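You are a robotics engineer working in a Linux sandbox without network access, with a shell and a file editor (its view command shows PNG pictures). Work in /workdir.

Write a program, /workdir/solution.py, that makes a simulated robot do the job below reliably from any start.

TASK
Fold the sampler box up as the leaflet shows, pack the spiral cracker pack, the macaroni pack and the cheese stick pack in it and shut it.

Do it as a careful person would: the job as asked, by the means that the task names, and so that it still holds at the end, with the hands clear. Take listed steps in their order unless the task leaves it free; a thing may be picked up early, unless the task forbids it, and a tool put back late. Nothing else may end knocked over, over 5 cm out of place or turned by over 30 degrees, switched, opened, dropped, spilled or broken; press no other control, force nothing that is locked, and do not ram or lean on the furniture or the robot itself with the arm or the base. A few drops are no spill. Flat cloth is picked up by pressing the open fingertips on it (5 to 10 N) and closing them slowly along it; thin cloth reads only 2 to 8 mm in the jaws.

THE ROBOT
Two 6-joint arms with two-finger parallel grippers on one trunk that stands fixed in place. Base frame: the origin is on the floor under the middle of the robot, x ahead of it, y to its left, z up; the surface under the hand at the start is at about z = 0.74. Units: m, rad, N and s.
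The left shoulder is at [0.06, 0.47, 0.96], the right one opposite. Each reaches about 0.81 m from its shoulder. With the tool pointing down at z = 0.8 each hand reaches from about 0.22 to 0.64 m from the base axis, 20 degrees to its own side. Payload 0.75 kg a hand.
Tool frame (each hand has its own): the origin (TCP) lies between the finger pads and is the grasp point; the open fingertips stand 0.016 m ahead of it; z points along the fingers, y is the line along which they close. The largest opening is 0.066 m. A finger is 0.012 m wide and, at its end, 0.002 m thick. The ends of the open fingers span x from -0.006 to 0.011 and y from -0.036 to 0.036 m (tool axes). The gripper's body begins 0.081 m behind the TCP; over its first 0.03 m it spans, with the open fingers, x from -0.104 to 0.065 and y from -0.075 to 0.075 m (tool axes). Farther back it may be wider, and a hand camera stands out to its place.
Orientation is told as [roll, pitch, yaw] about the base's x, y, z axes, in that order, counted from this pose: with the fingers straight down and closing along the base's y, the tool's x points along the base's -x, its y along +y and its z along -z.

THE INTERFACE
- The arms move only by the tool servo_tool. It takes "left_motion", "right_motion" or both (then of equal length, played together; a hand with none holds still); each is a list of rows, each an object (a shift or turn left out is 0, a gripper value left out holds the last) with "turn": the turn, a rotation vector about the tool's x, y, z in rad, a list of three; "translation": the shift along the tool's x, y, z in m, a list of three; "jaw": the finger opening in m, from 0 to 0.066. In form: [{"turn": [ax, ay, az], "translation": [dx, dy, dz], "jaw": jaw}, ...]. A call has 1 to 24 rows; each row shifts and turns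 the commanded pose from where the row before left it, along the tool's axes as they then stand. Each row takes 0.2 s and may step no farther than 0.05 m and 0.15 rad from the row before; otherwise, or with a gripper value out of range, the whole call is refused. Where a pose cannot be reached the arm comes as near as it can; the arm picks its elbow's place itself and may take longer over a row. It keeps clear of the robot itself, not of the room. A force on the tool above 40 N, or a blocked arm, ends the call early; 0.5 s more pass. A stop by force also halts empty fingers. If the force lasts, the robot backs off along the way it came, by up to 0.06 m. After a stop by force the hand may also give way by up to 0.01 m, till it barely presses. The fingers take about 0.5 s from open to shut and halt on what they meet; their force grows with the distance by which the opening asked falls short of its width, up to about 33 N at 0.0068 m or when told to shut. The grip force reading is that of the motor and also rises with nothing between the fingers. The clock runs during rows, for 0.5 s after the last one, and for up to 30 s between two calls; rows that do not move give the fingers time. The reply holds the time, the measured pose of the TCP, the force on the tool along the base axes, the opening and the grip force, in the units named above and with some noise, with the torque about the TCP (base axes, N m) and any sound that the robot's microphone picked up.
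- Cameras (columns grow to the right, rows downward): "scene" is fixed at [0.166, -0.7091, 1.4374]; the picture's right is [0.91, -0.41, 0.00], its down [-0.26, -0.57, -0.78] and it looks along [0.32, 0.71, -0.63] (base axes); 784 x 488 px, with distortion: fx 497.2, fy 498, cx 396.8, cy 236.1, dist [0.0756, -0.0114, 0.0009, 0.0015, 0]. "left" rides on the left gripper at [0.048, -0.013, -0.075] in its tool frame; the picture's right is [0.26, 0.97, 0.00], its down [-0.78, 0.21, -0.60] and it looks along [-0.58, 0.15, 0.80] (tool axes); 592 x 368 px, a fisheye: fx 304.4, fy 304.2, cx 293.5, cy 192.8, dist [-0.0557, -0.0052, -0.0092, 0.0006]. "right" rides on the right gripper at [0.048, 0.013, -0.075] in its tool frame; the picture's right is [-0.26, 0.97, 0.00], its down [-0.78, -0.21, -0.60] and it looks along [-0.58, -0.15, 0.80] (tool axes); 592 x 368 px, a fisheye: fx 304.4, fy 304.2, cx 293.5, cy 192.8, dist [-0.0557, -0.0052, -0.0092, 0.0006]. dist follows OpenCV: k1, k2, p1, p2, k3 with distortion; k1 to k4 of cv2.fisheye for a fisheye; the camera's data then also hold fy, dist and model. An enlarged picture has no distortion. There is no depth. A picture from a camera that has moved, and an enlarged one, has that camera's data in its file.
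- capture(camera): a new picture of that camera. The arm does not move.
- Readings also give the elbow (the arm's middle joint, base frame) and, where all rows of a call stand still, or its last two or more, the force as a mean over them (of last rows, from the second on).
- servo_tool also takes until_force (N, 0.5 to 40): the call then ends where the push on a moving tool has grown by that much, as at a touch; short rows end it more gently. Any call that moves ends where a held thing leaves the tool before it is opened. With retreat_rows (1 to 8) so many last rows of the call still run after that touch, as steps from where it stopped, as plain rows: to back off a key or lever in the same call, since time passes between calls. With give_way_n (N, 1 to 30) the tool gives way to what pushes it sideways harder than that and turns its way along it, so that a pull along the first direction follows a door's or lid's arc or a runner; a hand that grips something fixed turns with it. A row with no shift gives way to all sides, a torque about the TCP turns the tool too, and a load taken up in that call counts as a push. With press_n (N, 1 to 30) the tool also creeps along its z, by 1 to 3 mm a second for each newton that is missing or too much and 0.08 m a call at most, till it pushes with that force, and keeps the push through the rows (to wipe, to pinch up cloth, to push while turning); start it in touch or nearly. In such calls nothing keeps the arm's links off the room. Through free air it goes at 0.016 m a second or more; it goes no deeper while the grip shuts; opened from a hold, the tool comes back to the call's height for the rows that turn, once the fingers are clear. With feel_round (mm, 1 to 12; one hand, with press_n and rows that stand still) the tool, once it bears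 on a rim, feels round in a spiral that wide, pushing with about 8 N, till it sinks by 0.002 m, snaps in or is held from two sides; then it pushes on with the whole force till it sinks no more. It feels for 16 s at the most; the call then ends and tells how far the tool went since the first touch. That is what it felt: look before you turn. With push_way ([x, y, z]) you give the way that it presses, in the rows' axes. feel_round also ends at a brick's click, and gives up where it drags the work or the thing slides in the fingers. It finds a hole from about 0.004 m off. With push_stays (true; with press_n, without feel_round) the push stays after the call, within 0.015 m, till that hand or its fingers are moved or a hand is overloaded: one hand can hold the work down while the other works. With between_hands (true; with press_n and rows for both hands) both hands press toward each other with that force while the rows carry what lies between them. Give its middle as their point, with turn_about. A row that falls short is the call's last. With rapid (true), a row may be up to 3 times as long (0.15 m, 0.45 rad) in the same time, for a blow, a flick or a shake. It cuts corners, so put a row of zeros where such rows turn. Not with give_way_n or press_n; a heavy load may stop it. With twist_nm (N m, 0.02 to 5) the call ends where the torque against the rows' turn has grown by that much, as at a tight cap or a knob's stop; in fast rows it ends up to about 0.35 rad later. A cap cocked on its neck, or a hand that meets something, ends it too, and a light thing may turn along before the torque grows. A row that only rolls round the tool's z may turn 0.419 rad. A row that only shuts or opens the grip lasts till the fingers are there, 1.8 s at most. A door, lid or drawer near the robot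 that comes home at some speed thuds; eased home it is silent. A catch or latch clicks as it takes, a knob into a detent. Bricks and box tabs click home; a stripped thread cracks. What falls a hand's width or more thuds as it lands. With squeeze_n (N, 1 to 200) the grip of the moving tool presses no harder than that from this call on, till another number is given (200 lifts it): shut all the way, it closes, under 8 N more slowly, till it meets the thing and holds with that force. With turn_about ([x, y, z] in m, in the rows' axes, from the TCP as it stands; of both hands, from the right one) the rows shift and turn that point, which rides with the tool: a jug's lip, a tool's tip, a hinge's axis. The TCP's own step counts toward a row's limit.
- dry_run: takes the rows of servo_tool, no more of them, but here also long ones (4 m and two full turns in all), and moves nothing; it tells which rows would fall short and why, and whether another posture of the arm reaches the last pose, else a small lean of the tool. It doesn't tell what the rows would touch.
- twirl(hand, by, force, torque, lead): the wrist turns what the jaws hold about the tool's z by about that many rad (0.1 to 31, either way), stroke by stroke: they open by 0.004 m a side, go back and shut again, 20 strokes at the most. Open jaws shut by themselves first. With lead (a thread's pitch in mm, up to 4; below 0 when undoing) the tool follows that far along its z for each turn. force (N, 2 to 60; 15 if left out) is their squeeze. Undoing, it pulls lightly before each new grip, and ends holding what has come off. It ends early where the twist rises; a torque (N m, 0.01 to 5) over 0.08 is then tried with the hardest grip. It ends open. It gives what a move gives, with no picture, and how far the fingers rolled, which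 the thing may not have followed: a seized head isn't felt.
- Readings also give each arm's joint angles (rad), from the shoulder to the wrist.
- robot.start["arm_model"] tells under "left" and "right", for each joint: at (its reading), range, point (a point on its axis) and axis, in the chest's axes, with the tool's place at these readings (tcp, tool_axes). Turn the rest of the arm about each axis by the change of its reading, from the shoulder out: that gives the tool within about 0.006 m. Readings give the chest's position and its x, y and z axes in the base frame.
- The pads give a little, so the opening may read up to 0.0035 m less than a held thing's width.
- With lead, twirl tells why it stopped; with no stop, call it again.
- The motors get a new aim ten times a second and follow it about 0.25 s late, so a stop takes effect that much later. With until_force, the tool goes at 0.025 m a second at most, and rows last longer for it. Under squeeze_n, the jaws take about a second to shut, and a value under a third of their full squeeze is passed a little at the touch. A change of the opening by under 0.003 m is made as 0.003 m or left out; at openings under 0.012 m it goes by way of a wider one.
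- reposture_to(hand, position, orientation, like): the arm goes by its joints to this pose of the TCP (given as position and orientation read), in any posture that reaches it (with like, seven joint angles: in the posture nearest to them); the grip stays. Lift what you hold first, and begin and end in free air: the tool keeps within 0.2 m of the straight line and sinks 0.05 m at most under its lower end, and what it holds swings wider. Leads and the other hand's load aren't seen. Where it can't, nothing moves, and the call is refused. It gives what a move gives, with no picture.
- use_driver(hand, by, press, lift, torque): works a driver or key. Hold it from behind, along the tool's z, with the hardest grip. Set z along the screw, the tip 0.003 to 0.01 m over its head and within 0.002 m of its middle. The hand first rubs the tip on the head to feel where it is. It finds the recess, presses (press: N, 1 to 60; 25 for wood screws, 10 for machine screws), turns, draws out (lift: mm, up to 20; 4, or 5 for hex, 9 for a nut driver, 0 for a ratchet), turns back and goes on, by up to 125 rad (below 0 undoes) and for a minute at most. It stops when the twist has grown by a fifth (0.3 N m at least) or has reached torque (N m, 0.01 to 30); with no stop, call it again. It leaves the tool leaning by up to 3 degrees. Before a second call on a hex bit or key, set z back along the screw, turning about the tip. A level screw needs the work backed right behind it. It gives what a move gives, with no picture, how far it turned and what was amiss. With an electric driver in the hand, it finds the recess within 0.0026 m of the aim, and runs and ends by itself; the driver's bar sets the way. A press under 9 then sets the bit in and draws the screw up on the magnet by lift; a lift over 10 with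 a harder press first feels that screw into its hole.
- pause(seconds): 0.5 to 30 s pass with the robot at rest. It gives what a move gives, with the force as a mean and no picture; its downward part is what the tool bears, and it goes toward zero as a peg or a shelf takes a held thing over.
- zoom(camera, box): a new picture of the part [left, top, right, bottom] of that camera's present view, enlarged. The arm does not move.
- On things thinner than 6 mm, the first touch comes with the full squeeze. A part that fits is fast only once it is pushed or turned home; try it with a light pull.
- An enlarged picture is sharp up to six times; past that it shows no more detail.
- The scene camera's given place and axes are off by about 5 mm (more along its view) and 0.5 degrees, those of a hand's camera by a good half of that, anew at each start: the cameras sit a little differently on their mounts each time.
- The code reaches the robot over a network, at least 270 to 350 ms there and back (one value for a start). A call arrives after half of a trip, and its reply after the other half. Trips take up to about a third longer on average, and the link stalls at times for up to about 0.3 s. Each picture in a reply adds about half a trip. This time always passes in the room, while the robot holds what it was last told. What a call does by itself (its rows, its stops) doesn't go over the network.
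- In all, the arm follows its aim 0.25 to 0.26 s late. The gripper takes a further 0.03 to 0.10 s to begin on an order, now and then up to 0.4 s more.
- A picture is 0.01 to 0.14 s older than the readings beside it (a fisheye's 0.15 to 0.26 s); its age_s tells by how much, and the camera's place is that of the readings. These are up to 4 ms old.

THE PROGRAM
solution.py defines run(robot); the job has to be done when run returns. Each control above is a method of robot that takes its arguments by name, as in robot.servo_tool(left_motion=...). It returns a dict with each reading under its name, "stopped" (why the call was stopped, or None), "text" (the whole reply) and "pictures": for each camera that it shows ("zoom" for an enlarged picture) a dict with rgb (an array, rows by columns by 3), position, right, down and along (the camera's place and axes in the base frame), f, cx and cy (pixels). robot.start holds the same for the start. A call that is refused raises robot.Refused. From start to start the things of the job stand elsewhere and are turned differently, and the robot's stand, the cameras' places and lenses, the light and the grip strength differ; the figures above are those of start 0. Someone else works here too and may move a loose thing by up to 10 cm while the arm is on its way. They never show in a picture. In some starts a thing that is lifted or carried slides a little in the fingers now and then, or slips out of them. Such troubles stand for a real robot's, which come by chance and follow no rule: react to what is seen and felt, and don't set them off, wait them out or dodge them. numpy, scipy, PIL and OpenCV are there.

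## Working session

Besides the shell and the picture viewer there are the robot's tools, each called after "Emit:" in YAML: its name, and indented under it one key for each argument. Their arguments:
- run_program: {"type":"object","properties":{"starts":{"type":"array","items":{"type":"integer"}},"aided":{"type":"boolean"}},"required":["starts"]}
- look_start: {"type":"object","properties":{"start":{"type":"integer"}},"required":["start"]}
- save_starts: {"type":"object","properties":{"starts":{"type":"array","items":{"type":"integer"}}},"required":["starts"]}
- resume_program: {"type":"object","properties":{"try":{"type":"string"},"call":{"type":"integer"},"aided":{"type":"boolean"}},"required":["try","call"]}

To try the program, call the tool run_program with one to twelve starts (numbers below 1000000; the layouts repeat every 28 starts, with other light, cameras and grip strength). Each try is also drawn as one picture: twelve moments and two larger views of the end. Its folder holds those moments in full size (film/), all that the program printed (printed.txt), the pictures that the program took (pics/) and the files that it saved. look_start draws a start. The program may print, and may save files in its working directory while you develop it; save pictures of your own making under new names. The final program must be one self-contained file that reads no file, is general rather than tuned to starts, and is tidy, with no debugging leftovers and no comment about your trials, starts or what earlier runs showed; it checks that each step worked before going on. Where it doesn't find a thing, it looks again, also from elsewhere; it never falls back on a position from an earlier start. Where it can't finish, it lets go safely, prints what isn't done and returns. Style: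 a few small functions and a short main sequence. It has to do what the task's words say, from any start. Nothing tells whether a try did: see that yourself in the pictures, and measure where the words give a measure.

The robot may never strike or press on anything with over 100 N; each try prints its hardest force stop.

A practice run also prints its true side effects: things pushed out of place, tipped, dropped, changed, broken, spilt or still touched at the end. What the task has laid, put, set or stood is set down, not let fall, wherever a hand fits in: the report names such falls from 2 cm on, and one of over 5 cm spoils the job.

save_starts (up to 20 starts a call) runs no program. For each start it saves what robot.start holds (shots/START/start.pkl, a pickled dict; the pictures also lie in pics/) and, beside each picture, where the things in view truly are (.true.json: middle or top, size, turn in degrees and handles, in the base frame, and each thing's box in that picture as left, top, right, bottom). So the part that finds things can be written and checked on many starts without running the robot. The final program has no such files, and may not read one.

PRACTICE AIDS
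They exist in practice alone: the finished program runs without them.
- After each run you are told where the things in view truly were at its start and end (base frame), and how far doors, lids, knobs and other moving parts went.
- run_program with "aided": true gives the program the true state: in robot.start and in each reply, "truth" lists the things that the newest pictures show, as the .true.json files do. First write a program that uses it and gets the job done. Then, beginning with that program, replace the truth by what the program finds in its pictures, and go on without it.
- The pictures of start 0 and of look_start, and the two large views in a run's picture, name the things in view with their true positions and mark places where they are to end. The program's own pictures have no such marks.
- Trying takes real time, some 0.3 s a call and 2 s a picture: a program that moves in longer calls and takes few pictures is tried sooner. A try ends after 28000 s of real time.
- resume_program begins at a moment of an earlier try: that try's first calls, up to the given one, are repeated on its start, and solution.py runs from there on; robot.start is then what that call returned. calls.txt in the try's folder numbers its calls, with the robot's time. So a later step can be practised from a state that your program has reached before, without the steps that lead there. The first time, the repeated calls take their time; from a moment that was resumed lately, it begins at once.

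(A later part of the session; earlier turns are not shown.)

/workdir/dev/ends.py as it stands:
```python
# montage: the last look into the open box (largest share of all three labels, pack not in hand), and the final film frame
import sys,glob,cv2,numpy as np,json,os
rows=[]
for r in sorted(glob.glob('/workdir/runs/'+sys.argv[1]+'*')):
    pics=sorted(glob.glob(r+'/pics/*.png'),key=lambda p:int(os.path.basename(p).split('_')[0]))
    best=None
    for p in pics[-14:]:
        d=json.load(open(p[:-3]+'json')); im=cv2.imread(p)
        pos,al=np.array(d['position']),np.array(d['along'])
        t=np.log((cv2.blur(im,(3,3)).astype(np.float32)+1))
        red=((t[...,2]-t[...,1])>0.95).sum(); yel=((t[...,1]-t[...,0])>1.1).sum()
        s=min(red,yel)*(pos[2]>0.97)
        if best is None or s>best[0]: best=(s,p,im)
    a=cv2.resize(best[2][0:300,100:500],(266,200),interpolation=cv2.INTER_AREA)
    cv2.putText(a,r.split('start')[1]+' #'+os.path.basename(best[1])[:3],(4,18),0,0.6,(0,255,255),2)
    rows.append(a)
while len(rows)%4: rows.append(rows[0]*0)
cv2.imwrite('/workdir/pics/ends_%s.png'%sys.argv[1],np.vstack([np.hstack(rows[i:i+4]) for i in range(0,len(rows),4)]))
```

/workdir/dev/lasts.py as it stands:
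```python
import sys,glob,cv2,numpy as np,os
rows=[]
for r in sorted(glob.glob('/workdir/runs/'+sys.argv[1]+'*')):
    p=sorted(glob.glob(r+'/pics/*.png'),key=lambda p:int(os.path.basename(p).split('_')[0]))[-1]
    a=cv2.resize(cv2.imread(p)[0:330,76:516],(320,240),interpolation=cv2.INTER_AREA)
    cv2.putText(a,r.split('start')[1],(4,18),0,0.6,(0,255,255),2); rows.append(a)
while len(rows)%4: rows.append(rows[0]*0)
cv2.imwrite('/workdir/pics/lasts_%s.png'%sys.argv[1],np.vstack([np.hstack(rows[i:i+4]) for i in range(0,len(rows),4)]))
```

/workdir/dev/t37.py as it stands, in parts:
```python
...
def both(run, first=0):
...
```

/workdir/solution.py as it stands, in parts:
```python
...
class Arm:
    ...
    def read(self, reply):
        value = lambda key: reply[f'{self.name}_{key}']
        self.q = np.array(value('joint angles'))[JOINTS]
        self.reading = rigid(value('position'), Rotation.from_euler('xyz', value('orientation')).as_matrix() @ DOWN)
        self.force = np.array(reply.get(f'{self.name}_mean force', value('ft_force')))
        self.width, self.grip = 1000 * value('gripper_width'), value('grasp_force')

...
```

View /workdir/pics/both.png

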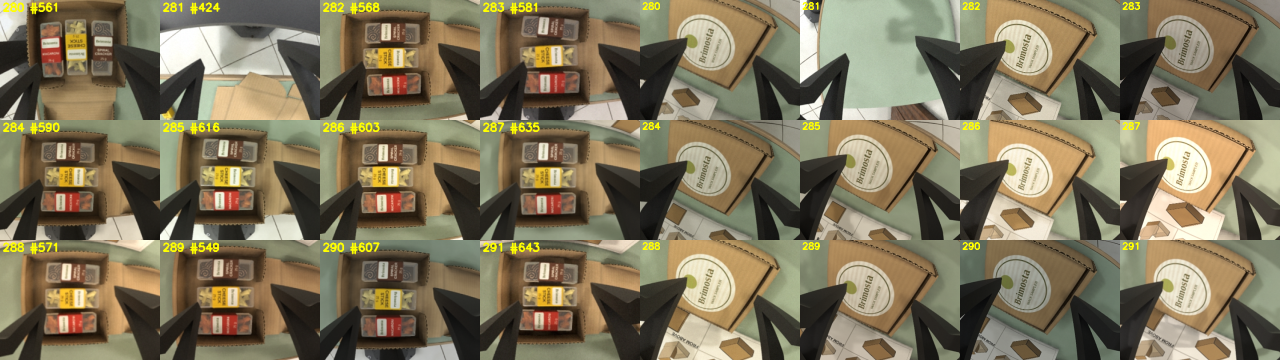

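Emit:
run_program:
  starts: [281,292,293,294,295,296,297,298,299,300,301,302]

```text
start 281: the program ran to its end; ended at 1275 s after 570 calls; force stops 0; side effects: none; picture: runs/119_start281/film.png
truly, at the start (base frame, m): sampler box middle [0.476, 0.129, 0.741], turned 164.0 degrees; spiral cracker pack middle [0.59, 0.436, 0.754], turned -41.0 degrees; sampler box inside top [0.476, 0.127, 0.743], turned 164.0 degrees; macaroni pack middle [0.681, 0.303, 0.754], turned 14.0 degrees; cheese stick pack middle [0.41, -0.349, 0.754], turned 105.0 degrees; sampler box right lid wing middle [0.321, -0.048, 0.741], turned to 0.0 degrees (shut 90.0, open 0.0); sampler box right back ear middle [0.34, 0.056, 0.741], turned to 0.0 degrees (shut 90.0, open 0.0); sampler box right front ear middle [0.397, 0.263, 0.741], turned to -0.0 degrees (shut 90.0, open 0.0); sampler box right side middle [0.368, 0.159, 0.741], turned to 0.0 degrees (shut 90.0, open 0.0); sampler box lid middle [0.42, -0.073, 0.741], turned to 0.0 degrees (shut 90.0, open 0.0); sampler box lid flap middle [0.393, -0.167, 0.741], turned to 0.0 degrees (shut 90.0, open 0.0); sampler box back wall middle [0.447, 0.026, 0.741], turned to -0.0 degrees (shut 90.0, open 0.0); sampler box front wall middle [0.505, 0.232, 0.741], turned to -0.0 degrees (shut 90.0, open 0.0); sampler box wall top middle [0.513, 0.26, 0.741], turned to -0.0 degrees (shut 90.0, open 0.0); sampler box inner wall middle [0.521, 0.287, 0.741], turned to -0.0 degrees (shut 90.0, open 0.0); sampler box left lid wing middle [0.517, -0.103, 0.741], turned to 0.0 degrees (shut 90.0, open 0.0)
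truly, at the end (base frame, m): sampler box inside top [0.409, 0.035, 0.743], turned 180.0 degrees; sampler box wall top middle [0.409, 0.116, 0.792], turned to 93.1 degrees (shut 90.0, open 0.0); sampler box front wall middle [0.409, 0.119, 0.767], turned to 89.5 degrees (shut 90.0, open 0.0); sampler box inner wall middle [0.409, 0.112, 0.767], turned to 86.1 degrees (shut 90.0, open 0.0); sampler box lid flap middle [0.409, 0.107, 0.768], turned to 86.2 degrees (shut 90.0, open 0.0)
truly, parts that move: sampler box right lid wing turns from 90 (shut) to 0 (open) degrees: 0 at the start, 0 to 172 on the way, 96.9 at the end; sampler box right back ear turns from 90 (shut) to 0 (open) degrees: 0 at the start, -77.3 to 157.4 on the way, 89.5 at the end; sampler box right front ear turns from 90 (shut) to 0 (open) degrees: -0 at the start, -77.3 to 154.9 on the way, 89.6 at the end; sampler box right side turns from 90 (shut) to 0 (open) degrees: 0 at the start, 0 to 160.6 on the way, 90.8 at the end; sampler box lid turns from 90 (shut) to 0 (open) degrees: 0 at the start, -2.7 to 93.5 on the way, 93.5 at the end; sampler box lid flap turns from 90 (shut) to 0 (open) degrees: 0 at the start, 0 to 122.1 on the way, 86.2 at the end; sampler box back wall turns from 90 (shut) to 0 (open) degrees: -0 at the start, -3.8 to 90.6 on the way, 87.6 at the end; sampler box front wall turns from 90 (shut) to 0 (open) degrees: -0 at the start, -6.6 to 90.6 on the way, 89.5 at the end
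The box is folded, packed and shut.

start 292: the program ran to its end; ended at 1331 s after 601 calls; force stops 0; side effects: none; picture: runs/119_start292/film.png
truly, at the start (base frame, m): sampler box middle [0.395, 0.148, 0.741], turned -177.0 degrees; spiral cracker pack middle [0.578, 0.425, 0.754], turned -36.0 degrees; sampler box inside top [0.395, 0.146, 0.743], turned -177.0 degrees; macaroni pack middle [0.415, 0.44, 0.754], turned -98.0 degrees; cheese stick pack middle [0.515, -0.332, 0.754], turned 9.0 degrees; sampler box right back ear middle [0.288, 0.036, 0.741], turned to 0.0 degrees (shut 90.0, open 0.0); sampler box right lid wing middle [0.304, -0.069, 0.741], turned to 0.0 degrees (shut 90.0, open 0.0); sampler box back wall middle [0.4, 0.041, 0.741], turned to -0.0 degrees (shut 90.0, open 0.0); sampler box lid middle [0.405, -0.061, 0.741], turned to 0.0 degrees (shut 90.0, open 0.0); sampler box right side middle [0.283, 0.142, 0.741], turned to 0.0 degrees (shut 90.0, open 0.0); sampler box inner wall middle [0.387, 0.312, 0.741], turned to -0.0 degrees (shut 90.0, open 0.0); sampler box lid flap middle [0.41, -0.159, 0.741], turned to 0.0 degrees (shut 90.0, open 0.0); sampler box wall top middle [0.388, 0.284, 0.741], turned to -0.0 degrees (shut 90.0, open 0.0); sampler box front wall middle [0.39, 0.255, 0.741], turned to -0.0 degrees (shut 90.0, open 0.0); sampler box left lid wing middle [0.507, -0.06, 0.741], turned to 0.0 degrees (shut 90.0, open 0.0); sampler box left back ear middle [0.512, 0.046, 0.741], turned to 0.0 degrees (shut 90.0, open 0.0)
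truly, at the end (base frame, m): sampler box middle [0.411, 0.03, 0.741], turned -179.0 degrees; sampler box inside top [0.411, 0.028, 0.743], turned -179.0 degrees; sampler box wall top middle [0.41, 0.108, 0.792], turned to 91.5 degrees (shut 90.0, open 0.0); sampler box front wall middle [0.41, 0.111, 0.767], turned to 89.5 degrees (shut 90.0, open 0.0); sampler box inner wall middle [0.41, 0.104, 0.767], turned to 87.7 degrees (shut 90.0, open 0.0); sampler box lid flap middle [0.41, 0.1, 0.768], turned to 86.1 degrees (shut 90.0, open 0.0)
truly, parts that move: sampler box right back ear turns from 90 (shut) to 0 (open) degrees: 0 at the start, -75.1 to 157.7 on the way, 89.5 at the end; sampler box right lid wing turns from 90 (shut) to 0 (open) degrees: 0 at the start, 0 to 172 on the way, 96.7 at the end; sampler box back wall turns from 90 (shut) to 0 (open) degrees: -0 at the start, -4.4 to 90.6 on the way, 87.6 at the end; sampler box lid turns from 90 (shut) to 0 (open) degrees: 0 at the start, -1.8 to 93.6 on the way, 93.6 at the end; sampler box right side turns from 90 (shut) to 0 (open) degrees: 0 at the start, 0 to 159.9 on the way, 91.3 at the end; sampler box inner wall turns from 90 (shut) to 0 (open) degrees: -0 at the start, -0 to 130.9 on the way, 87.7 at the end; sampler box lid flap turns from 90 (shut) to 0 (open) degrees: 0 at the start, 0 to 115.2 on the way, 86.1 at the end; sampler box wall top turns from 90 (shut) to 0 (open) degrees: -0 at the start, -0.3 to 93.7 on the way, 91.5 at the end
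The box is folded, packed and shut.

start 293: the program ran to its end; ended at 1283 s after 584 calls; force stops 0; side effects: none; picture: runs/119_start293/film.png
truly, at the start (base frame, m): sampler box middle [0.411, 0.001, 0.741], turned -179.0 degrees; spiral cracker pack middle [0.624, 0.186, 0.754], turned 34.0 degrees; sampler box inside top [0.411, -0.001, 0.743], turned -179.0 degrees; macaroni pack middle [0.476, 0.299, 0.754], turned 73.0 degrees; cheese stick pack middle [0.37, -0.385, 0.754], turned -119.0 degrees; sampler box lid middle [0.414, -0.208, 0.741], turned to 0.0 degrees (shut 90.0, open 0.0); sampler box right lid wing middle [0.312, -0.213, 0.741], turned to 0.0 degrees (shut 90.0, open 0.0); sampler box back wall middle [0.413, -0.106, 0.741], turned to -0.0 degrees (shut 90.0, open 0.0); sampler box right back ear middle [0.301, -0.107, 0.741], turned to 0.0 degrees (shut 90.0, open 0.0); sampler box lid flap middle [0.415, -0.306, 0.741], turned to 0.0 degrees (shut 90.0, open 0.0); sampler box left lid wing middle [0.516, -0.21, 0.741], turned to 0.0 degrees (shut 90.0, open 0.0); sampler box right front ear middle [0.298, 0.107, 0.741], turned to -0.0 degrees (shut 90.0, open 0.0); sampler box leaflet middle [0.641, -0.124, 0.89], turned -90.0 degrees; sampler box wall top middle [0.409, 0.137, 0.741], turned to -0.0 degrees (shut 90.0, open 0.0); sampler box front wall middle [0.41, 0.108, 0.741], turned to -0.0 degrees (shut 90.0, open 0.0); sampler box left back ear middle [0.525, -0.104, 0.741], turned to 0.0 degrees (shut 90.0, open 0.0)
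truly, at the end (base frame, m): sampler box inside top [0.415, 0.038, 0.743], turned -179.0 degrees; sampler box wall top middle [0.414, 0.118, 0.792], turned to 91.3 degrees (shut 90.0, open 0.0); sampler box front wall middle [0.414, 0.121, 0.767], turned to 89.5 degrees (shut 90.0, open 0.0); sampler box inner wall middle [0.414, 0.114, 0.767], turned to 87.9 degrees (shut 90.0, open 0.0); sampler box lid flap middle [0.414, 0.11, 0.767], turned to 85.9 degrees (shut 90.0, open 0.0)
truly, parts that move: sampler box lid turns from 90 (shut) to 0 (open) degrees: 0 at the start, -1.4 to 93.8 on the way, 93.8 at the end; sampler box right lid wing turns from 90 (shut) to 0 (open) degrees: 0 at the start, 0 to 172 on the way, 96.4 at the end; sampler box back wall turns from 90 (shut) to 0 (open) degrees: -0 at the start, -6 to 90.6 on the way, 87.6 at the end; sampler box right back ear turns from 90 (shut) to 0 (open) degrees: 0 at the start, -76.7 to 158.4 on the way, 89.5 at the end; sampler box lid flap turns from 90 (shut) to 0 (open) degrees: 0 at the start, 0 to 114.8 on the way, 85.9 at the end; sampler box left lid wing turns from 90 (shut) to 0 (open) degrees: 0 at the start, 0 to 172 on the way, 96 at the end; sampler box right front ear turns from 90 (shut) to 0 (open) degrees: -0 at the start, -76.8 to 158 on the way, 89.6 at the end; sampler box wall top turns from 90 (shut) to 0 (open) degrees: -0 at the start, -0.4 to 94 on the way, 91.3 at the end
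The box is folded, packed and shut.

start 294: the program ran to its end; ended at 1287 s after 592 calls; force stops 0; side effects: none; picture: runs/119_start294/film.png
truly, at the start (base frame, m): sampler box middle [0.433, 0.015, 0.741], turned 179.0 degrees; spiral cracker pack middle [0.594, 0.229, 0.754], turned -2.0 degrees; sampler box inside top [0.433, 0.014, 0.743], turned 179.0 degrees; macaroni pack middle [0.429, 0.326, 0.754], turned -68.0 degrees; cheese stick pack middle [0.544, -0.369, 0.754], turned -123.0 degrees; sampler box right back ear middle [0.318, -0.088, 0.741], turned to 0.0 degrees (shut 90.0, open 0.0); sampler box right lid wing middle [0.326, -0.194, 0.741], turned to 0.0 degrees (shut 90.0, open 0.0); sampler box inner wall middle [0.437, 0.18, 0.741], turned to -0.0 degrees (shut 90.0, open 0.0); sampler box back wall middle [0.43, -0.092, 0.741], turned to -0.0 degrees (shut 90.0, open 0.0); sampler box lid middle [0.428, -0.194, 0.741], turned to 0.0 degrees (shut 90.0, open 0.0); sampler box wall top middle [0.437, 0.151, 0.741], turned to -0.0 degrees (shut 90.0, open 0.0); sampler box right front ear middle [0.324, 0.126, 0.741], turned to -0.0 degrees (shut 90.0, open 0.0); sampler box front wall middle [0.436, 0.123, 0.741], turned to -0.0 degrees (shut 90.0, open 0.0); sampler box right side middle [0.321, 0.018, 0.741], turned to -0.0 degrees (shut 90.0, open 0.0); sampler box lid flap middle [0.425, -0.291, 0.741], turned to 0.0 degrees (shut 90.0, open 0.0); sampler box left lid wing middle [0.529, -0.2, 0.741], turned to 0.0 degrees (shut 90.0, open 0.0)
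truly, at the end (base frame, m): sampler box middle [0.42, 0.031, 0.741], turned 179.0 degrees; sampler box inside top [0.42, 0.029, 0.743], turned 179.0 degrees; sampler box wall top middle [0.421, 0.11, 0.792], turned to 91.6 degrees (shut 90.0, open 0.0); sampler box front wall middle [0.421, 0.113, 0.767], turned to 89.5 degrees (shut 90.0, open 0.0); sampler box lid flap middle [0.421, 0.101, 0.773], turned to 87.8 degrees (shut 90.0, open 0.0); sampler box inner wall middle [0.421, 0.106, 0.767], turned to 87.6 degrees (shut 90.0, open 0.0)
truly, parts that move: sampler box right back ear turns from 90 (shut) to 0 (open) degrees: 0 at the start, -76.2 to 157.6 on the way, 89.5 at the end; sampler box right lid wing turns from 90 (shut) to 0 (open) degrees: 0 at the start, 0 to 172 on the way, 96.4 at the end; sampler box inner wall turns from 90 (shut) to 0 (open) degrees: -0 at the start, -0 to 132.9 on the way, 87.6 at the end; sampler box back wall turns from 90 (shut) to 0 (open) degrees: -0 at the start, -6.1 to 90.6 on the way, 87.5 at the end; sampler box lid turns from 90 (shut) to 0 (open) degrees: 0 at the start, -1.3 to 91.8 on the way, 91.8 at the end; sampler box wall top turns from 90 (shut) to 0 (open) degrees: -0 at the start, -0.4 to 94.2 on the way, 91.6 at the end; sampler box right front ear turns from 90 (shut) to 0 (open) degrees: -0 at the start, -76.3 to 158 on the way, 89.6 at the end; sampler box front wall turns from 90 (shut) to 0 (open) degrees: -0 at the start, -6.9 to 90.7 on the way, 89.5 at the end
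The box is folded, packed and shut.

start 295: the program ran to its end; ended at 1342 s after 580 calls; force stops 0; side effects: none; picture: runs/119_start295/film.png
truly, at the start (base frame, m): sampler box middle [0.47, 0.005, 0.741], turned 163.0 degrees; spiral cracker pack middle [0.634, 0.306, 0.754], turned 145.0 degrees; sampler box inside top [0.469, 0.004, 0.743], turned 163.0 degrees; macaroni pack middle [0.409, 0.263, 0.754], turned -73.0 degrees; cheese stick pack middle [0.499, -0.454, 0.754], turned -21.0 degrees; sampler box right back ear middle [0.332, -0.065, 0.741], turned to 0.0 degrees (shut 90.0, open 0.0); sampler box right lid wing middle [0.311, -0.169, 0.741], turned to 0.0 degrees (shut 90.0, open 0.0); sampler box back wall middle [0.439, -0.097, 0.741], turned to -0.0 degrees (shut 90.0, open 0.0); sampler box lid middle [0.41, -0.195, 0.741], turned to 0.0 degrees (shut 90.0, open 0.0); sampler box right side middle [0.362, 0.037, 0.741], turned to 0.0 degrees (shut 90.0, open 0.0); sampler box lid flap middle [0.382, -0.289, 0.741], turned to 0.0 degrees (shut 90.0, open 0.0); sampler box right front ear middle [0.393, 0.14, 0.741], turned to -0.0 degrees (shut 90.0, open 0.0); sampler box left lid wing middle [0.506, -0.227, 0.741], turned to 0.0 degrees (shut 90.0, open 0.0); sampler box left back ear middle [0.546, -0.129, 0.741], turned to 0.0 degrees (shut 90.0, open 0.0); sampler box left side middle [0.577, -0.027, 0.741], turned to 0.0 degrees (shut 90.0, open 0.0); sampler box leaflet middle [0.693, -0.1, 0.89], turned -90.0 degrees
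truly, at the end (base frame, m): sampler box middle [0.412, 0.044, 0.741], turned -180.0 degrees; sampler box inside top [0.412, 0.042, 0.743], turned -180.0 degrees; sampler box wall top middle [0.412, 0.122, 0.792], turned to 91.9 degrees (shut 90.0, open 0.0); sampler box front wall middle [0.412, 0.126, 0.767], turned to 89.5 degrees (shut 90.0, open 0.0); sampler box inner wall middle [0.412, 0.118, 0.767], turned to 87.3 degrees (shut 90.0, open 0.0); sampler box lid flap middle [0.412, 0.114, 0.771], turned to 87.2 degrees (shut 90.0, open 0.0)
truly, parts that move: sampler box right back ear turns from 90 (shut) to 0 (open) degrees: 0 at the start, -77.2 to 157.6 on the way, 89.6 at the end; sampler box right lid wing turns from 90 (shut) to 0 (open) degrees: 0 at the start, 0 to 172 on the way, 96.9 at the end; sampler box back wall turns from 90 (shut) to 0 (open) degrees: -0 at the start, -3.9 to 90.6 on the way, 87.5 at the end; sampler box lid turns from 90 (shut) to 0 (open) degrees: 0 at the start, -1.2 to 92.4 on the way, 92.4 at the end; sampler box right side turns from 90 (shut) to 0 (open) degrees: 0 at the start, 0 to 160.4 on the way, 91.4 at the end; sampler box lid flap turns from 90 (shut) to 0 (open) degrees: 0 at the start, 0 to 118.6 on the way, 87.2 at the end; sampler box right front ear turns from 90 (shut) to 0 (open) degrees: -0 at the start, -77.2 to 156.3 on the way, 89.6 at the end; sampler box left lid wing turns from 90 (shut) to 0 (open) degrees: 0 at the start, 0 to 172 on the way, 97.2 at the end
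The box is folded, packed and shut.

start 296: the program ran to its end; ended at 1382 s after 633 calls; force stops 1, the hardest at 42 N; side effects: none; picture: runs/119_start296/film.png
truly, at the start (base frame, m): sampler box middle [0.346, -0.025, 0.741], turned 180.0 degrees; spiral cracker pack middle [0.519, 0.247, 0.754], turned 56.0 degrees; sampler box inside top [0.346, -0.027, 0.743], turned 180.0 degrees; macaroni pack middle [0.366, 0.296, 0.754], turned 24.0 degrees; cheese stick pack middle [0.546, -0.395, 0.754], turned -146.0 degrees; sampler box wall top middle [0.347, 0.111, 0.741], turned to -0.0 degrees (shut 90.0, open 0.0); sampler box inner wall middle [0.348, 0.14, 0.741], turned to -0.0 degrees (shut 90.0, open 0.0); sampler box front wall middle [0.347, 0.082, 0.741], turned to -0.0 degrees (shut 90.0, open 0.0); sampler box right front ear middle [0.235, 0.083, 0.741], turned to -0.0 degrees (shut 90.0, open 0.0); sampler box left front ear middle [0.459, 0.082, 0.741], turned to -0.0 degrees (shut 90.0, open 0.0); sampler box right back ear middle [0.233, -0.131, 0.741], turned to 0.0 degrees (shut 90.0, open 0.0); sampler box right side middle [0.234, -0.024, 0.741], turned to 0.0 degrees (shut 90.0, open 0.0); sampler box back wall middle [0.345, -0.132, 0.741], turned to -0.0 degrees (shut 90.0, open 0.0); sampler box left side middle [0.458, -0.026, 0.741], turned to 0.0 degrees (shut 90.0, open 0.0); sampler box right lid wing middle [0.243, -0.237, 0.741], turned to 0.0 degrees (shut 90.0, open 0.0); sampler box lid middle [0.345, -0.234, 0.741], turned to 0.0 degrees (shut 90.0, open 0.0)
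truly, at the end (base frame, m): sampler box middle [0.404, 0.03, 0.741], turned 179.0 degrees; sampler box inside top [0.404, 0.029, 0.743], turned 179.0 degrees; sampler box wall top middle [0.405, 0.109, 0.792], turned to 91.7 degrees (shut 90.0, open 0.0); sampler box front wall middle [0.405, 0.112, 0.767], turned to 89.5 degrees (shut 90.0, open 0.0); sampler box inner wall middle [0.405, 0.105, 0.767], turned to 87.5 degrees (shut 90.0, open 0.0); sampler box lid flap middle [0.405, 0.1, 0.766], turned to 85.3 degrees (shut 90.0, open 0.0)
truly, parts that move: sampler box wall top turns from 90 (shut) to 0 (open) degrees: -0 at the start, -0.8 to 93.9 on the way, 91.7 at the end; sampler box inner wall turns from 90 (shut) to 0 (open) degrees: -0 at the start, -0 to 130.4 on the way, 87.5 at the end; sampler box front wall turns from 90 (shut) to 0 (open) degrees: -0 at the start, -4.3 to 90.7 on the way, 89.5 at the end; sampler box right front ear turns from 90 (shut) to 0 (open) degrees: -0 at the start, -75.2 to 155.8 on the way, 89.6 at the end; sampler box left front ear turns from 90 (shut) to 0 (open) degrees: -0 at the start, -78.5 to 156.7 on the way, 89.6 at the end; sampler box right back ear turns from 90 (shut) to 0 (open) degrees: 0 at the start, -75.2 to 156.6 on the way, 89.5 at the end; sampler box right side turns from 90 (shut) to 0 (open) degrees: 0 at the start, 0 to 159.9 on the way, 91.1 at the end; sampler box back wall turns from 90 (shut) to 0 (open) degrees: -0 at the start, -6.1 to 90.6 on the way, 87.7 at the end
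The box is folded, packed and shut.

start 297: the program ran to its end; ended at 1266 s after 560 calls; force stops 0; side effects: none; picture: runs/119_start297/film.png
truly, at the start (base frame, m): sampler box middle [0.46, 0.099, 0.741], turned 167.0 degrees; spiral cracker pack middle [0.603, 0.347, 0.754], turned 152.0 degrees; sampler box inside top [0.46, 0.097, 0.743], turned 167.0 degrees; macaroni pack middle [0.375, 0.441, 0.754], turned 17.0 degrees; cheese stick pack middle [0.397, -0.297, 0.754], turned 68.0 degrees; sampler box right front ear middle [0.375, 0.228, 0.741], turned to -0.0 degrees (shut 90.0, open 0.0); sampler box right back ear middle [0.328, 0.019, 0.741], turned to 0.0 degrees (shut 90.0, open 0.0); sampler box right side middle [0.351, 0.124, 0.741], turned to 0.0 degrees (shut 90.0, open 0.0); sampler box wall top middle [0.491, 0.232, 0.741], turned to -0.0 degrees (shut 90.0, open 0.0); sampler box front wall middle [0.484, 0.203, 0.741], turned to -0.0 degrees (shut 90.0, open 0.0); sampler box inner wall middle [0.497, 0.259, 0.741], turned to -0.0 degrees (shut 90.0, open 0.0); sampler box right lid wing middle [0.314, -0.086, 0.741], turned to 0.0 degrees (shut 90.0, open 0.0); sampler box back wall middle [0.437, -0.006, 0.741], turned to -0.0 degrees (shut 90.0, open 0.0); sampler box lid middle [0.414, -0.105, 0.741], turned to -0.0 degrees (shut 90.0, open 0.0); sampler box lid flap middle [0.393, -0.2, 0.741], turned to 0.0 degrees (shut 90.0, open 0.0); sampler box left front ear middle [0.593, 0.179, 0.741], turned to -0.0 degrees (shut 90.0, open 0.0)
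truly, at the end (base frame, m): sampler box inside top [0.407, 0.036, 0.743], turned -179.0 degrees; sampler box wall top middle [0.405, 0.117, 0.792], turned to 91.3 degrees (shut 90.0, open 0.0); sampler box front wall middle [0.405, 0.12, 0.767], turned to 89.5 degrees (shut 90.0, open 0.0); sampler box inner wall middle [0.405, 0.113, 0.767], turned to 87.9 degrees (shut 90.0, open 0.0); sampler box lid flap middle [0.405, 0.108, 0.77], turned to 86.8 degrees (shut 90.0, open 0.0)
truly, parts that move: sampler box right front ear turns from 90 (shut) to 0 (open) degrees: -0 at the start, -76.7 to 158.4 on the way, 89.6 at the end; sampler box right back ear turns from 90 (shut) to 0 (open) degrees: 0 at the start, -76.7 to 156.5 on the way, 90 at the end; sampler box right side turns from 90 (shut) to 0 (open) degrees: 0 at the start, 0 to 160.4 on the way, 91.4 at the end; sampler box wall top turns from 90 (shut) to 0 (open) degrees: -0 at the start, -0.5 to 93.5 on the way, 91.3 at the end; sampler box front wall turns from 90 (shut) to 0 (open) degrees: -0 at the start, -6.5 to 90.6 on the way, 89.5 at the end; sampler box inner wall turns from 90 (shut) to 0 (open) degrees: -0 at the start, -0 to 133.2 on the way, 87.9 at the end; sampler box right lid wing turns from 90 (shut) to 0 (open) degrees: 0 at the start, 0 to 172 on the way, 97 at the end; sampler box back wall turns from 90 (shut) to 0 (open) degrees: -0 at the start, -7.1 to 90.6 on the way, 87.6 at the end
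The box is folded, packed and shut.

start 298: the program ran to its end; ended at 1252 s after 561 calls; force stops 0; side effects: none; picture: runs/119_start298/film.png
truly, at the start (base frame, m): sampler box middle [0.472, 0.084, 0.741], turned 156.0 degrees; spiral cracker pack middle [0.58, 0.353, 0.754], turned 163.0 degrees; sampler box inside top [0.472, 0.082, 0.743], turned 156.0 degrees; macaroni pack middle [0.474, 0.429, 0.754], turned 101.0 degrees; cheese stick pack middle [0.56, -0.4, 0.754], turned 91.0 degrees; sampler box right front ear middle [0.413, 0.227, 0.741], turned to -0.0 degrees (shut 90.0, open 0.0); sampler box right lid wing middle [0.294, -0.07, 0.741], turned to 0.0 degrees (shut 90.0, open 0.0); sampler box lid middle [0.388, -0.108, 0.741], turned to 0.0 degrees (shut 90.0, open 0.0); sampler box inner wall middle [0.538, 0.234, 0.741], turned to -0.0 degrees (shut 90.0, open 0.0); sampler box back wall middle [0.429, -0.015, 0.741], turned to -0.0 degrees (shut 90.0, open 0.0); sampler box wall top middle [0.527, 0.208, 0.741], turned to -0.0 degrees (shut 90.0, open 0.0); sampler box right back ear middle [0.327, 0.031, 0.741], turned to 0.0 degrees (shut 90.0, open 0.0); sampler box lid flap middle [0.349, -0.197, 0.741], turned to 0.0 degrees (shut 90.0, open 0.0); sampler box front wall middle [0.515, 0.182, 0.741], turned to -0.0 degrees (shut 90.0, open 0.0); sampler box right side middle [0.37, 0.129, 0.741], turned to 0.0 degrees (shut 90.0, open 0.0); sampler box left lid wing middle [0.48, -0.152, 0.741], turned to 0.0 degrees (shut 90.0, open 0.0)
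truly, at the end (base frame, m): sampler box middle [0.416, 0.038, 0.741], turned -180.0 degrees; sampler box inside top [0.416, 0.037, 0.743], turned -180.0 degrees; sampler box wall top middle [0.415, 0.117, 0.792], turned to 92.1 degrees (shut 90.0, open 0.0); sampler box front wall middle [0.415, 0.12, 0.767], turned to 89.5 degrees (shut 90.0, open 0.0); sampler box lid flap middle [0.416, 0.108, 0.775], turned to 88.2 degrees (shut 90.0, open 0.0); sampler box inner wall middle [0.415, 0.113, 0.767], turned to 87.1 degrees (shut 90.0, open 0.0)
truly, parts that move: sampler box right front ear turns from 90 (shut) to 0 (open) degrees: -0 at the start, -74.5 to 155.4 on the way, 89.6 at the end; sampler box right lid wing turns from 90 (shut) to 0 (open) degrees: 0 at the start, 0 to 172 on the way, 96.7 at the end; sampler box lid turns from 90 (shut) to 0 (open) degrees: 0 at the start, -1.1 to 91.3 on the way, 91.3 at the end; sampler box inner wall turns from 90 (shut) to 0 (open) degrees: -0 at the start, -0 to 131.1 on the way, 87.1 at the end; sampler box back wall turns from 90 (shut) to 0 (open) degrees: -0 at the start, -6.5 to 90.5 on the way, 87.5 at the end; sampler box wall top turns from 90 (shut) to 0 (open) degrees: -0 at the start, -0.8 to 94.3 on the way, 92.1 at the end; sampler box right back ear turns from 90 (shut) to 0 (open) degrees: 0 at the start, -74.4 to 154.6 on the way, 90 at the end; sampler box lid flap turns from 90 (shut) to 0 (open) degrees: 0 at the start, 0 to 120.5 on the way, 88.2 at the end
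The box is folded, packed and shut.

start 299: the program ran to its end; ended at 1277 s after 580 calls; force stops 0; side effects: none; picture: runs/119_start299/film.png
truly, at the start (base frame, m): sampler box middle [0.447, 0.062, 0.741], turned 170.0 degrees; spiral cracker pack middle [0.648, 0.252, 0.754], turned 125.0 degrees; sampler box inside top [0.446, 0.06, 0.743], turned 170.0 degrees; macaroni pack middle [0.477, 0.414, 0.754], turned 103.0 degrees; cheese stick pack middle [0.435, -0.39, 0.754], turned 75.0 degrees; sampler box right lid wing middle [0.308, -0.129, 0.741], turned to 0.0 degrees (shut 90.0, open 0.0); sampler box right back ear middle [0.317, -0.023, 0.741], turned to 0.0 degrees (shut 90.0, open 0.0); sampler box lid middle [0.409, -0.144, 0.741], turned to 0.0 degrees (shut 90.0, open 0.0); sampler box back wall middle [0.427, -0.044, 0.741], turned to -0.0 degrees (shut 90.0, open 0.0); sampler box lid flap middle [0.392, -0.24, 0.741], turned to 0.0 degrees (shut 90.0, open 0.0); sampler box right front ear middle [0.356, 0.188, 0.741], turned to -0.0 degrees (shut 90.0, open 0.0); sampler box right side middle [0.336, 0.082, 0.741], turned to 0.0 degrees (shut 90.0, open 0.0); sampler box left lid wing middle [0.509, -0.165, 0.741], turned to 0.0 degrees (shut 90.0, open 0.0); sampler box left back ear middle [0.538, -0.063, 0.741], turned to 0.0 degrees (shut 90.0, open 0.0); sampler box wall top middle [0.471, 0.196, 0.741], turned to -0.0 degrees (shut 90.0, open 0.0); sampler box inner wall middle [0.476, 0.224, 0.741], turned to -0.0 degrees (shut 90.0, open 0.0)
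truly, at the end (base frame, m): sampler box inside top [0.413, 0.041, 0.743], turned 179.0 degrees; sampler box wall top middle [0.414, 0.121, 0.792], turned to 92.8 degrees (shut 90.0, open 0.0); sampler box front wall middle [0.414, 0.124, 0.767], turned to 89.5 degrees (shut 90.0, open 0.0); sampler box inner wall middle [0.414, 0.117, 0.767], turned to 86.4 degrees (shut 90.0, open 0.0); sampler box lid flap middle [0.413, 0.113, 0.766], turned to 85.3 degrees (shut 90.0, open 0.0)
truly, parts that move: sampler box right lid wing turns from 90 (shut) to 0 (open) degrees: 0 at the start, 0 to 172 on the way, 96.3 at the end; sampler box right back ear turns from 90 (shut) to 0 (open) degrees: 0 at the start, -74.6 to 158.7 on the way, 90 at the end; sampler box lid turns from 90 (shut) to 0 (open) degrees: 0 at the start, -2.6 to 94.5 on the way, 94.5 at the end; sampler box back wall turns from 90 (shut) to 0 (open) degrees: -0 at the start, -7 to 90.6 on the way, 87.7 at the end; sampler box lid flap turns from 90 (shut) to 0 (open) degrees: 0 at the start, 0 to 122.1 on the way, 85.3 at the end; sampler box right front ear turns from 90 (shut) to 0 (open) degrees: -0 at the start, -74.7 to 156.6 on the way, 89.6 at the end; sampler box right side turns from 90 (shut) to 0 (open) degrees: 0 at the start, 0 to 159.7 on the way, 91.3 at the end; sampler box left lid wing turns from 90 (shut) to 0 (open) degrees: 0 at the start, 0 to 172 on the way, 96.6 at the end
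The box is folded, packed and shut.

start 300: the program ran to its end; ended at 1403 s after 605 calls; force stops 0; side effects: none; picture: runs/119_start300/film.png
truly, at the start (base frame, m): sampler box middle [0.488, 0.056, 0.741], turned 162.0 degrees; spiral cracker pack middle [0.635, 0.332, 0.754], turned -15.0 degrees; sampler box inside top [0.488, 0.055, 0.743], turned 162.0 degrees; macaroni pack middle [0.457, 0.359, 0.754], turned -73.0 degrees; cheese stick pack middle [0.549, -0.431, 0.754], turned 154.0 degrees; sampler box right lid wing middle [0.327, -0.115, 0.741], turned to 0.0 degrees (shut 90.0, open 0.0); sampler box right back ear middle [0.349, -0.011, 0.741], turned to 0.0 degrees (shut 90.0, open 0.0); sampler box lid middle [0.425, -0.143, 0.741], turned to -0.0 degrees (shut 90.0, open 0.0); sampler box back wall middle [0.456, -0.046, 0.741], turned to -0.0 degrees (shut 90.0, open 0.0); sampler box lid flap middle [0.395, -0.236, 0.741], turned to 0.0 degrees (shut 90.0, open 0.0); sampler box right side middle [0.381, 0.09, 0.741], turned to -0.0 degrees (shut 90.0, open 0.0); sampler box left lid wing middle [0.521, -0.177, 0.741], turned to 0.0 degrees (shut 90.0, open 0.0); sampler box left back ear middle [0.562, -0.079, 0.741], turned to 0.0 degrees (shut 90.0, open 0.0); sampler box right front ear middle [0.414, 0.193, 0.741], turned to -0.0 degrees (shut 90.0, open 0.0); sampler box left side middle [0.595, 0.022, 0.741], turned to -0.0 degrees (shut 90.0, open 0.0); sampler box front wall middle [0.521, 0.159, 0.741], turned to -0.0 degrees (shut 90.0, open 0.0)
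truly, at the end (base frame, m): sampler box middle [0.425, 0.028, 0.741], turned 177.0 degrees; sampler box inside top [0.424, 0.026, 0.743], turned 177.0 degrees; sampler box wall top middle [0.428, 0.106, 0.792], turned to 91.0 degrees (shut 90.0, open 0.0); sampler box front wall middle [0.429, 0.11, 0.767], turned to 89.5 degrees (shut 90.0, open 0.0); sampler box inner wall middle [0.428, 0.103, 0.767], turned to 88.2 degrees (shut 90.0, open 0.0); sampler box lid flap middle [0.428, 0.098, 0.77], turned to 86.7 degrees (shut 90.0, open 0.0)
truly, parts that move: sampler box right lid wing turns from 90 (shut) to 0 (open) degrees: 0 at the start, 0 to 172 on the way, 97 at the end; sampler box right back ear turns from 90 (shut) to 0 (open) degrees: 0 at the start, -76.9 to 158.4 on the way, 89.5 at the end; sampler box lid turns from 90 (shut) to 0 (open) degrees: -0 at the start, -1.1 to 93 on the way, 93 at the end; sampler box back wall turns from 90 (shut) to 0 (open) degrees: -0 at the start, -7.1 to 90.6 on the way, 87.6 at the end; sampler box lid flap turns from 90 (shut) to 0 (open) degrees: 0 at the start, 0 to 114.6 on the way, 86.7 at the end; sampler box right side turns from 90 (shut) to 0 (open) degrees: -0 at the start, -0 to 160.4 on the way, 91.4 at the end; sampler box left lid wing turns from 90 (shut) to 0 (open) degrees: 0 at the start, 0 to 172 on the way, 97 at the end; sampler box left back ear turns from 90 (shut) to 0 (open) degrees: 0 at the start, -78.3 to 159.5 on the way, 94 at the end
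The box is folded, packed and shut.

start 301: the program ran to its end; ended at 1354 s after 601 calls; force stops 0; side effects: none; picture: runs/119_start301/film.png
truly, at the start (base frame, m): sampler box middle [0.389, -0.079, 0.741], turned 171.0 degrees; spiral cracker pack middle [0.451, 0.159, 0.754], turned 73.0 degrees; sampler box inside top [0.389, -0.081, 0.743], turned 171.0 degrees; macaroni pack middle [0.332, 0.266, 0.754], turned -89.0 degrees; cheese stick pack middle [0.469, -0.445, 0.754], turned -67.0 degrees; sampler box back wall middle [0.372, -0.185, 0.741], turned to -0.0 degrees (shut 90.0, open 0.0); sampler box right front ear middle [0.297, 0.046, 0.741], turned to -0.0 degrees (shut 90.0, open 0.0); sampler box inner wall middle [0.416, 0.083, 0.741], turned to -0.0 degrees (shut 90.0, open 0.0); sampler box leaflet middle [0.591, -0.074, 0.89], turned -91.0 degrees; sampler box wall top middle [0.412, 0.055, 0.741], turned to -0.0 degrees (shut 90.0, open 0.0); sampler box left back ear middle [0.482, -0.203, 0.741], turned to 0.0 degrees (shut 90.0, open 0.0); sampler box front wall middle [0.407, 0.027, 0.741], turned to -0.0 degrees (shut 90.0, open 0.0); sampler box lid middle [0.355, -0.285, 0.741], turned to 0.0 degrees (shut 90.0, open 0.0); sampler box right back ear middle [0.261, -0.166, 0.741], turned to 0.0 degrees (shut 90.0, open 0.0); sampler box left side middle [0.5, -0.097, 0.741], turned to 0.0 degrees (shut 90.0, open 0.0); sampler box right side middle [0.279, -0.06, 0.741], turned to 0.0 degrees (shut 90.0, open 0.0)
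truly, at the end (base frame, m): sampler box inside top [0.406, 0.034, 0.743], turned 179.0 degrees; sampler box wall top middle [0.407, 0.114, 0.792], turned to 92.6 degrees (shut 90.0, open 0.0); sampler box front wall middle [0.407, 0.118, 0.767], turned to 89.5 degrees (shut 90.0, open 0.0); sampler box inner wall middle [0.407, 0.111, 0.767], turned to 86.6 degrees (shut 90.0, open 0.0); sampler box lid flap middle [0.407, 0.106, 0.767], turned to 85.7 degrees (shut 90.0, open 0.0)
truly, parts that move: sampler box back wall turns from 90 (shut) to 0 (open) degrees: -0 at the start, -5.6 to 90.6 on the way, 87.7 at the end; sampler box right front ear turns from 90 (shut) to 0 (open) degrees: -0 at the start, -75.9 to 155.2 on the way, 89.6 at the end; sampler box inner wall turns from 90 (shut) to 0 (open) degrees: -0 at the start, -0 to 131.2 on the way, 86.6 at the end; sampler box wall top turns from 90 (shut) to 0 (open) degrees: -0 at the start, -0.4 to 94.8 on the way, 92.6 at the end; sampler box left back ear turns from 90 (shut) to 0 (open) degrees: 0 at the start, -78.2 to 158.6 on the way, 93.7 at the end; sampler box front wall turns from 90 (shut) to 0 (open) degrees: -0 at the start, -6 to 90.6 on the way, 89.5 at the end; sampler box lid turns from 90 (shut) to 0 (open) degrees: 0 at the start, -2 to 94.1 on the way, 94.1 at the end; sampler box right back ear turns from 90 (shut) to 0 (open) degrees: 0 at the start, -75.9 to 159.4 on the way, 89.5 at the end
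The box is folded, packed and shut.

start 302: the program ran to its end; ended at 1293 s after 581 calls; force stops 0; side effects: none; picture: runs/119_start302/film.png
truly, at the start (base frame, m): sampler box middle [0.451, 0.152, 0.741], turned -165.0 degrees; spiral cracker pack middle [0.452, 0.466, 0.754], turned 180.0 degrees; sampler box inside top [0.451, 0.151, 0.743], turned -165.0 degrees; macaroni pack middle [0.588, 0.379, 0.754], turned -94.0 degrees; cheese stick pack middle [0.361, -0.301, 0.754], turned 180.0 degrees; sampler box right back ear middle [0.369, 0.021, 0.741], turned to 0.0 degrees (shut 90.0, open 0.0); sampler box right lid wing middle [0.406, -0.079, 0.741], turned to 0.0 degrees (shut 90.0, open 0.0); sampler box right side middle [0.342, 0.124, 0.741], turned to 0.0 degrees (shut 90.0, open 0.0); sampler box back wall middle [0.478, 0.049, 0.741], turned to -0.0 degrees (shut 90.0, open 0.0); sampler box lid middle [0.503, -0.05, 0.741], turned to 0.0 degrees (shut 90.0, open 0.0); sampler box inner wall middle [0.409, 0.312, 0.741], turned to -0.0 degrees (shut 90.0, open 0.0); sampler box wall top middle [0.416, 0.284, 0.741], turned to -0.0 degrees (shut 90.0, open 0.0); sampler box right front ear middle [0.315, 0.228, 0.741], turned to -0.0 degrees (shut 90.0, open 0.0); sampler box front wall middle [0.423, 0.256, 0.741], turned to -0.0 degrees (shut 90.0, open 0.0); sampler box lid flap middle [0.528, -0.144, 0.741], turned to 0.0 degrees (shut 90.0, open 0.0); sampler box left lid wing middle [0.603, -0.028, 0.741], turned to 0.0 degrees (shut 90.0, open 0.0)
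truly, at the end (base frame, m): sampler box inside top [0.411, 0.028, 0.743], turned 179.0 degrees; sampler box wall top middle [0.412, 0.109, 0.792], turned to 92.3 degrees (shut 90.0, open 0.0); sampler box front wall middle [0.412, 0.112, 0.767], turned to 89.5 degrees (shut 90.0, open 0.0); sampler box inner wall middle [0.412, 0.105, 0.767], turned to 86.9 degrees (shut 90.0, open 0.0); sampler box lid flap middle [0.412, 0.1, 0.772], turned to 87.3 degrees (shut 90.0, open 0.0)
truly, parts that move: sampler box right back ear turns from 90 (shut) to 0 (open) degrees: 0 at the start, -76.1 to 158.5 on the way, 90 at the end; sampler box right lid wing turns from 90 (shut) to 0 (open) degrees: 0 at the start, 0 to 172 on the way, 96.7 at the end; sampler box right side turns from 90 (shut) to 0 (open) degrees: 0 at the start, 0 to 160.2 on the way, 91.4 at the end; sampler box back wall turns from 90 (shut) to 0 (open) degrees: -0 at the start, -5.7 to 90.6 on the way, 87.5 at the end; sampler box lid turns from 90 (shut) to 0 (open) degrees: 0 at the start, -2.7 to 92.3 on the way, 92.3 at the end; sampler box inner wall turns from 90 (shut) to 0 (open) degrees: -0 at the start, -0 to 132.4 on the way, 86.9 at the end; sampler box wall top turns from 90 (shut) to 0 (open) degrees: -0 at the start, -0.3 to 94.4 on the way, 92.3 at the end; sampler box right front ear turns from 90 (shut) to 0 (open) degrees: -0 at the start, -76.1 to 155.9 on the way, 89.6 at the end
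The box is folded, packed and shut.
```

```bash
cd /workdir; cat > dev/both.sh <<'S'
#!/bin/bash
cd /workdir; python3 dev/ends.py $1; python3 dev/lasts.py $1; python3 - <<E
import cv2,numpy as np
a,b=cv2.imread('/workdir/pics/ends_$1.png'),cv2.imread('/workdir/pics/lasts_$1.png')
f=lambda im: cv2.resize(im,(700,394),interpolation=cv2.INTER_AREA)
cv2.imwrite('/workdir/pics/both.png',np.hstack([f(a),f(b)]))
E
S
chmod +x dev/both.sh; dev/both.sh 119; python3 - <<'E'
# where do tries repeat a step?  A retry shows as the 2 withdraw calls; list pauses (one per creased panel) with their call numbers
import glob
for d in sorted(glob.glob('/workdir/runs/119_*')):
    L=[l.split() for l in open(d+'/calls.txt')]
    P=[(int(l[0]),float(l[1])-float(p[1])) for p,l in zip(L,L[1:]) if l[3]=='pause']
    print(d[-3:],[n for n,dt in P if dt>4.5],len(L))
E
```

```text
281 [136, 187, 216, 228, 246, 258, 295, 356, 540, 563] 570
292 [147, 214, 242, 254, 274, 286, 325, 390, 571, 594] 601
293 [103, 151, 178, 190, 208, 220, 257, 316, 527, 577] 584
294 [104, 197, 224, 236, 253, 265, 296, 364, 562, 584] 592
295 [142, 190, 220, 232, 252, 264, 296, 362, 547, 573] 580
296 [140, 189, 216, 228, 246, 258, 296, 377, 601, 626] 633
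297 [127, 171, 201, 213, 231, 243, 279, 349, 530, 553] 560
298 [123, 169, 196, 208, 227, 239, 276, 340, 531, 554] 561
299 [117, 166, 197, 209, 230, 242, 271, 334, 549, 573] 580
300 [114, 162, 189, 201, 219, 231, 280, 354, 571, 598] 605
301 [157, 207, 235, 247, 264, 276, 312, 373, 568, 594] 601
302 [132, 183, 213, 225, 245, 257, 288, 353, 549, 574] 581
```

View /workdir/pics/both.png

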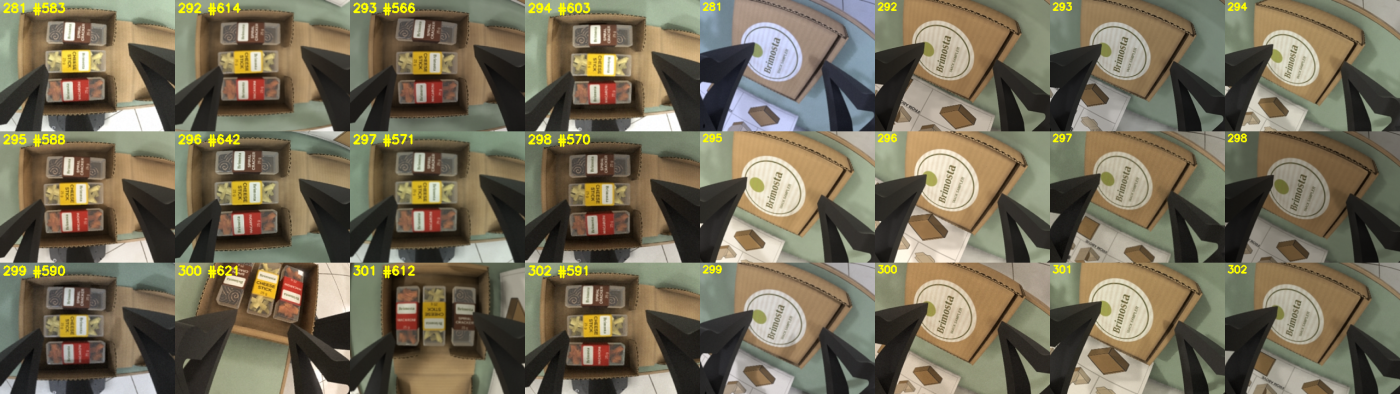

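```bash
cd /workdir && md5sum solution.py dev/solution_119.py && wc -l solution.py && python3 -c "import ast;ast.parse(open('solution.py').read());print('parses')" && grep -nE "truth|open\(|pickle|imread|imwrite|np\.load|np\.save|^import|^from" solution.py
```

```text
49bf2f94a2e4e50deffee825c7ad6131  solution.py
49bf2f94a2e4e50deffee825c7ad6131  dev/solution_119.py
1747 solution.py
parses
10:from contextlib import suppress
12:import cv2
13:import numpy as np
14:from numpy import radians
15:from numpy.linalg import inv, norm
16:from scipy.spatial.distance import cdist
17:from scipy.spatial.transform import Rotation
```

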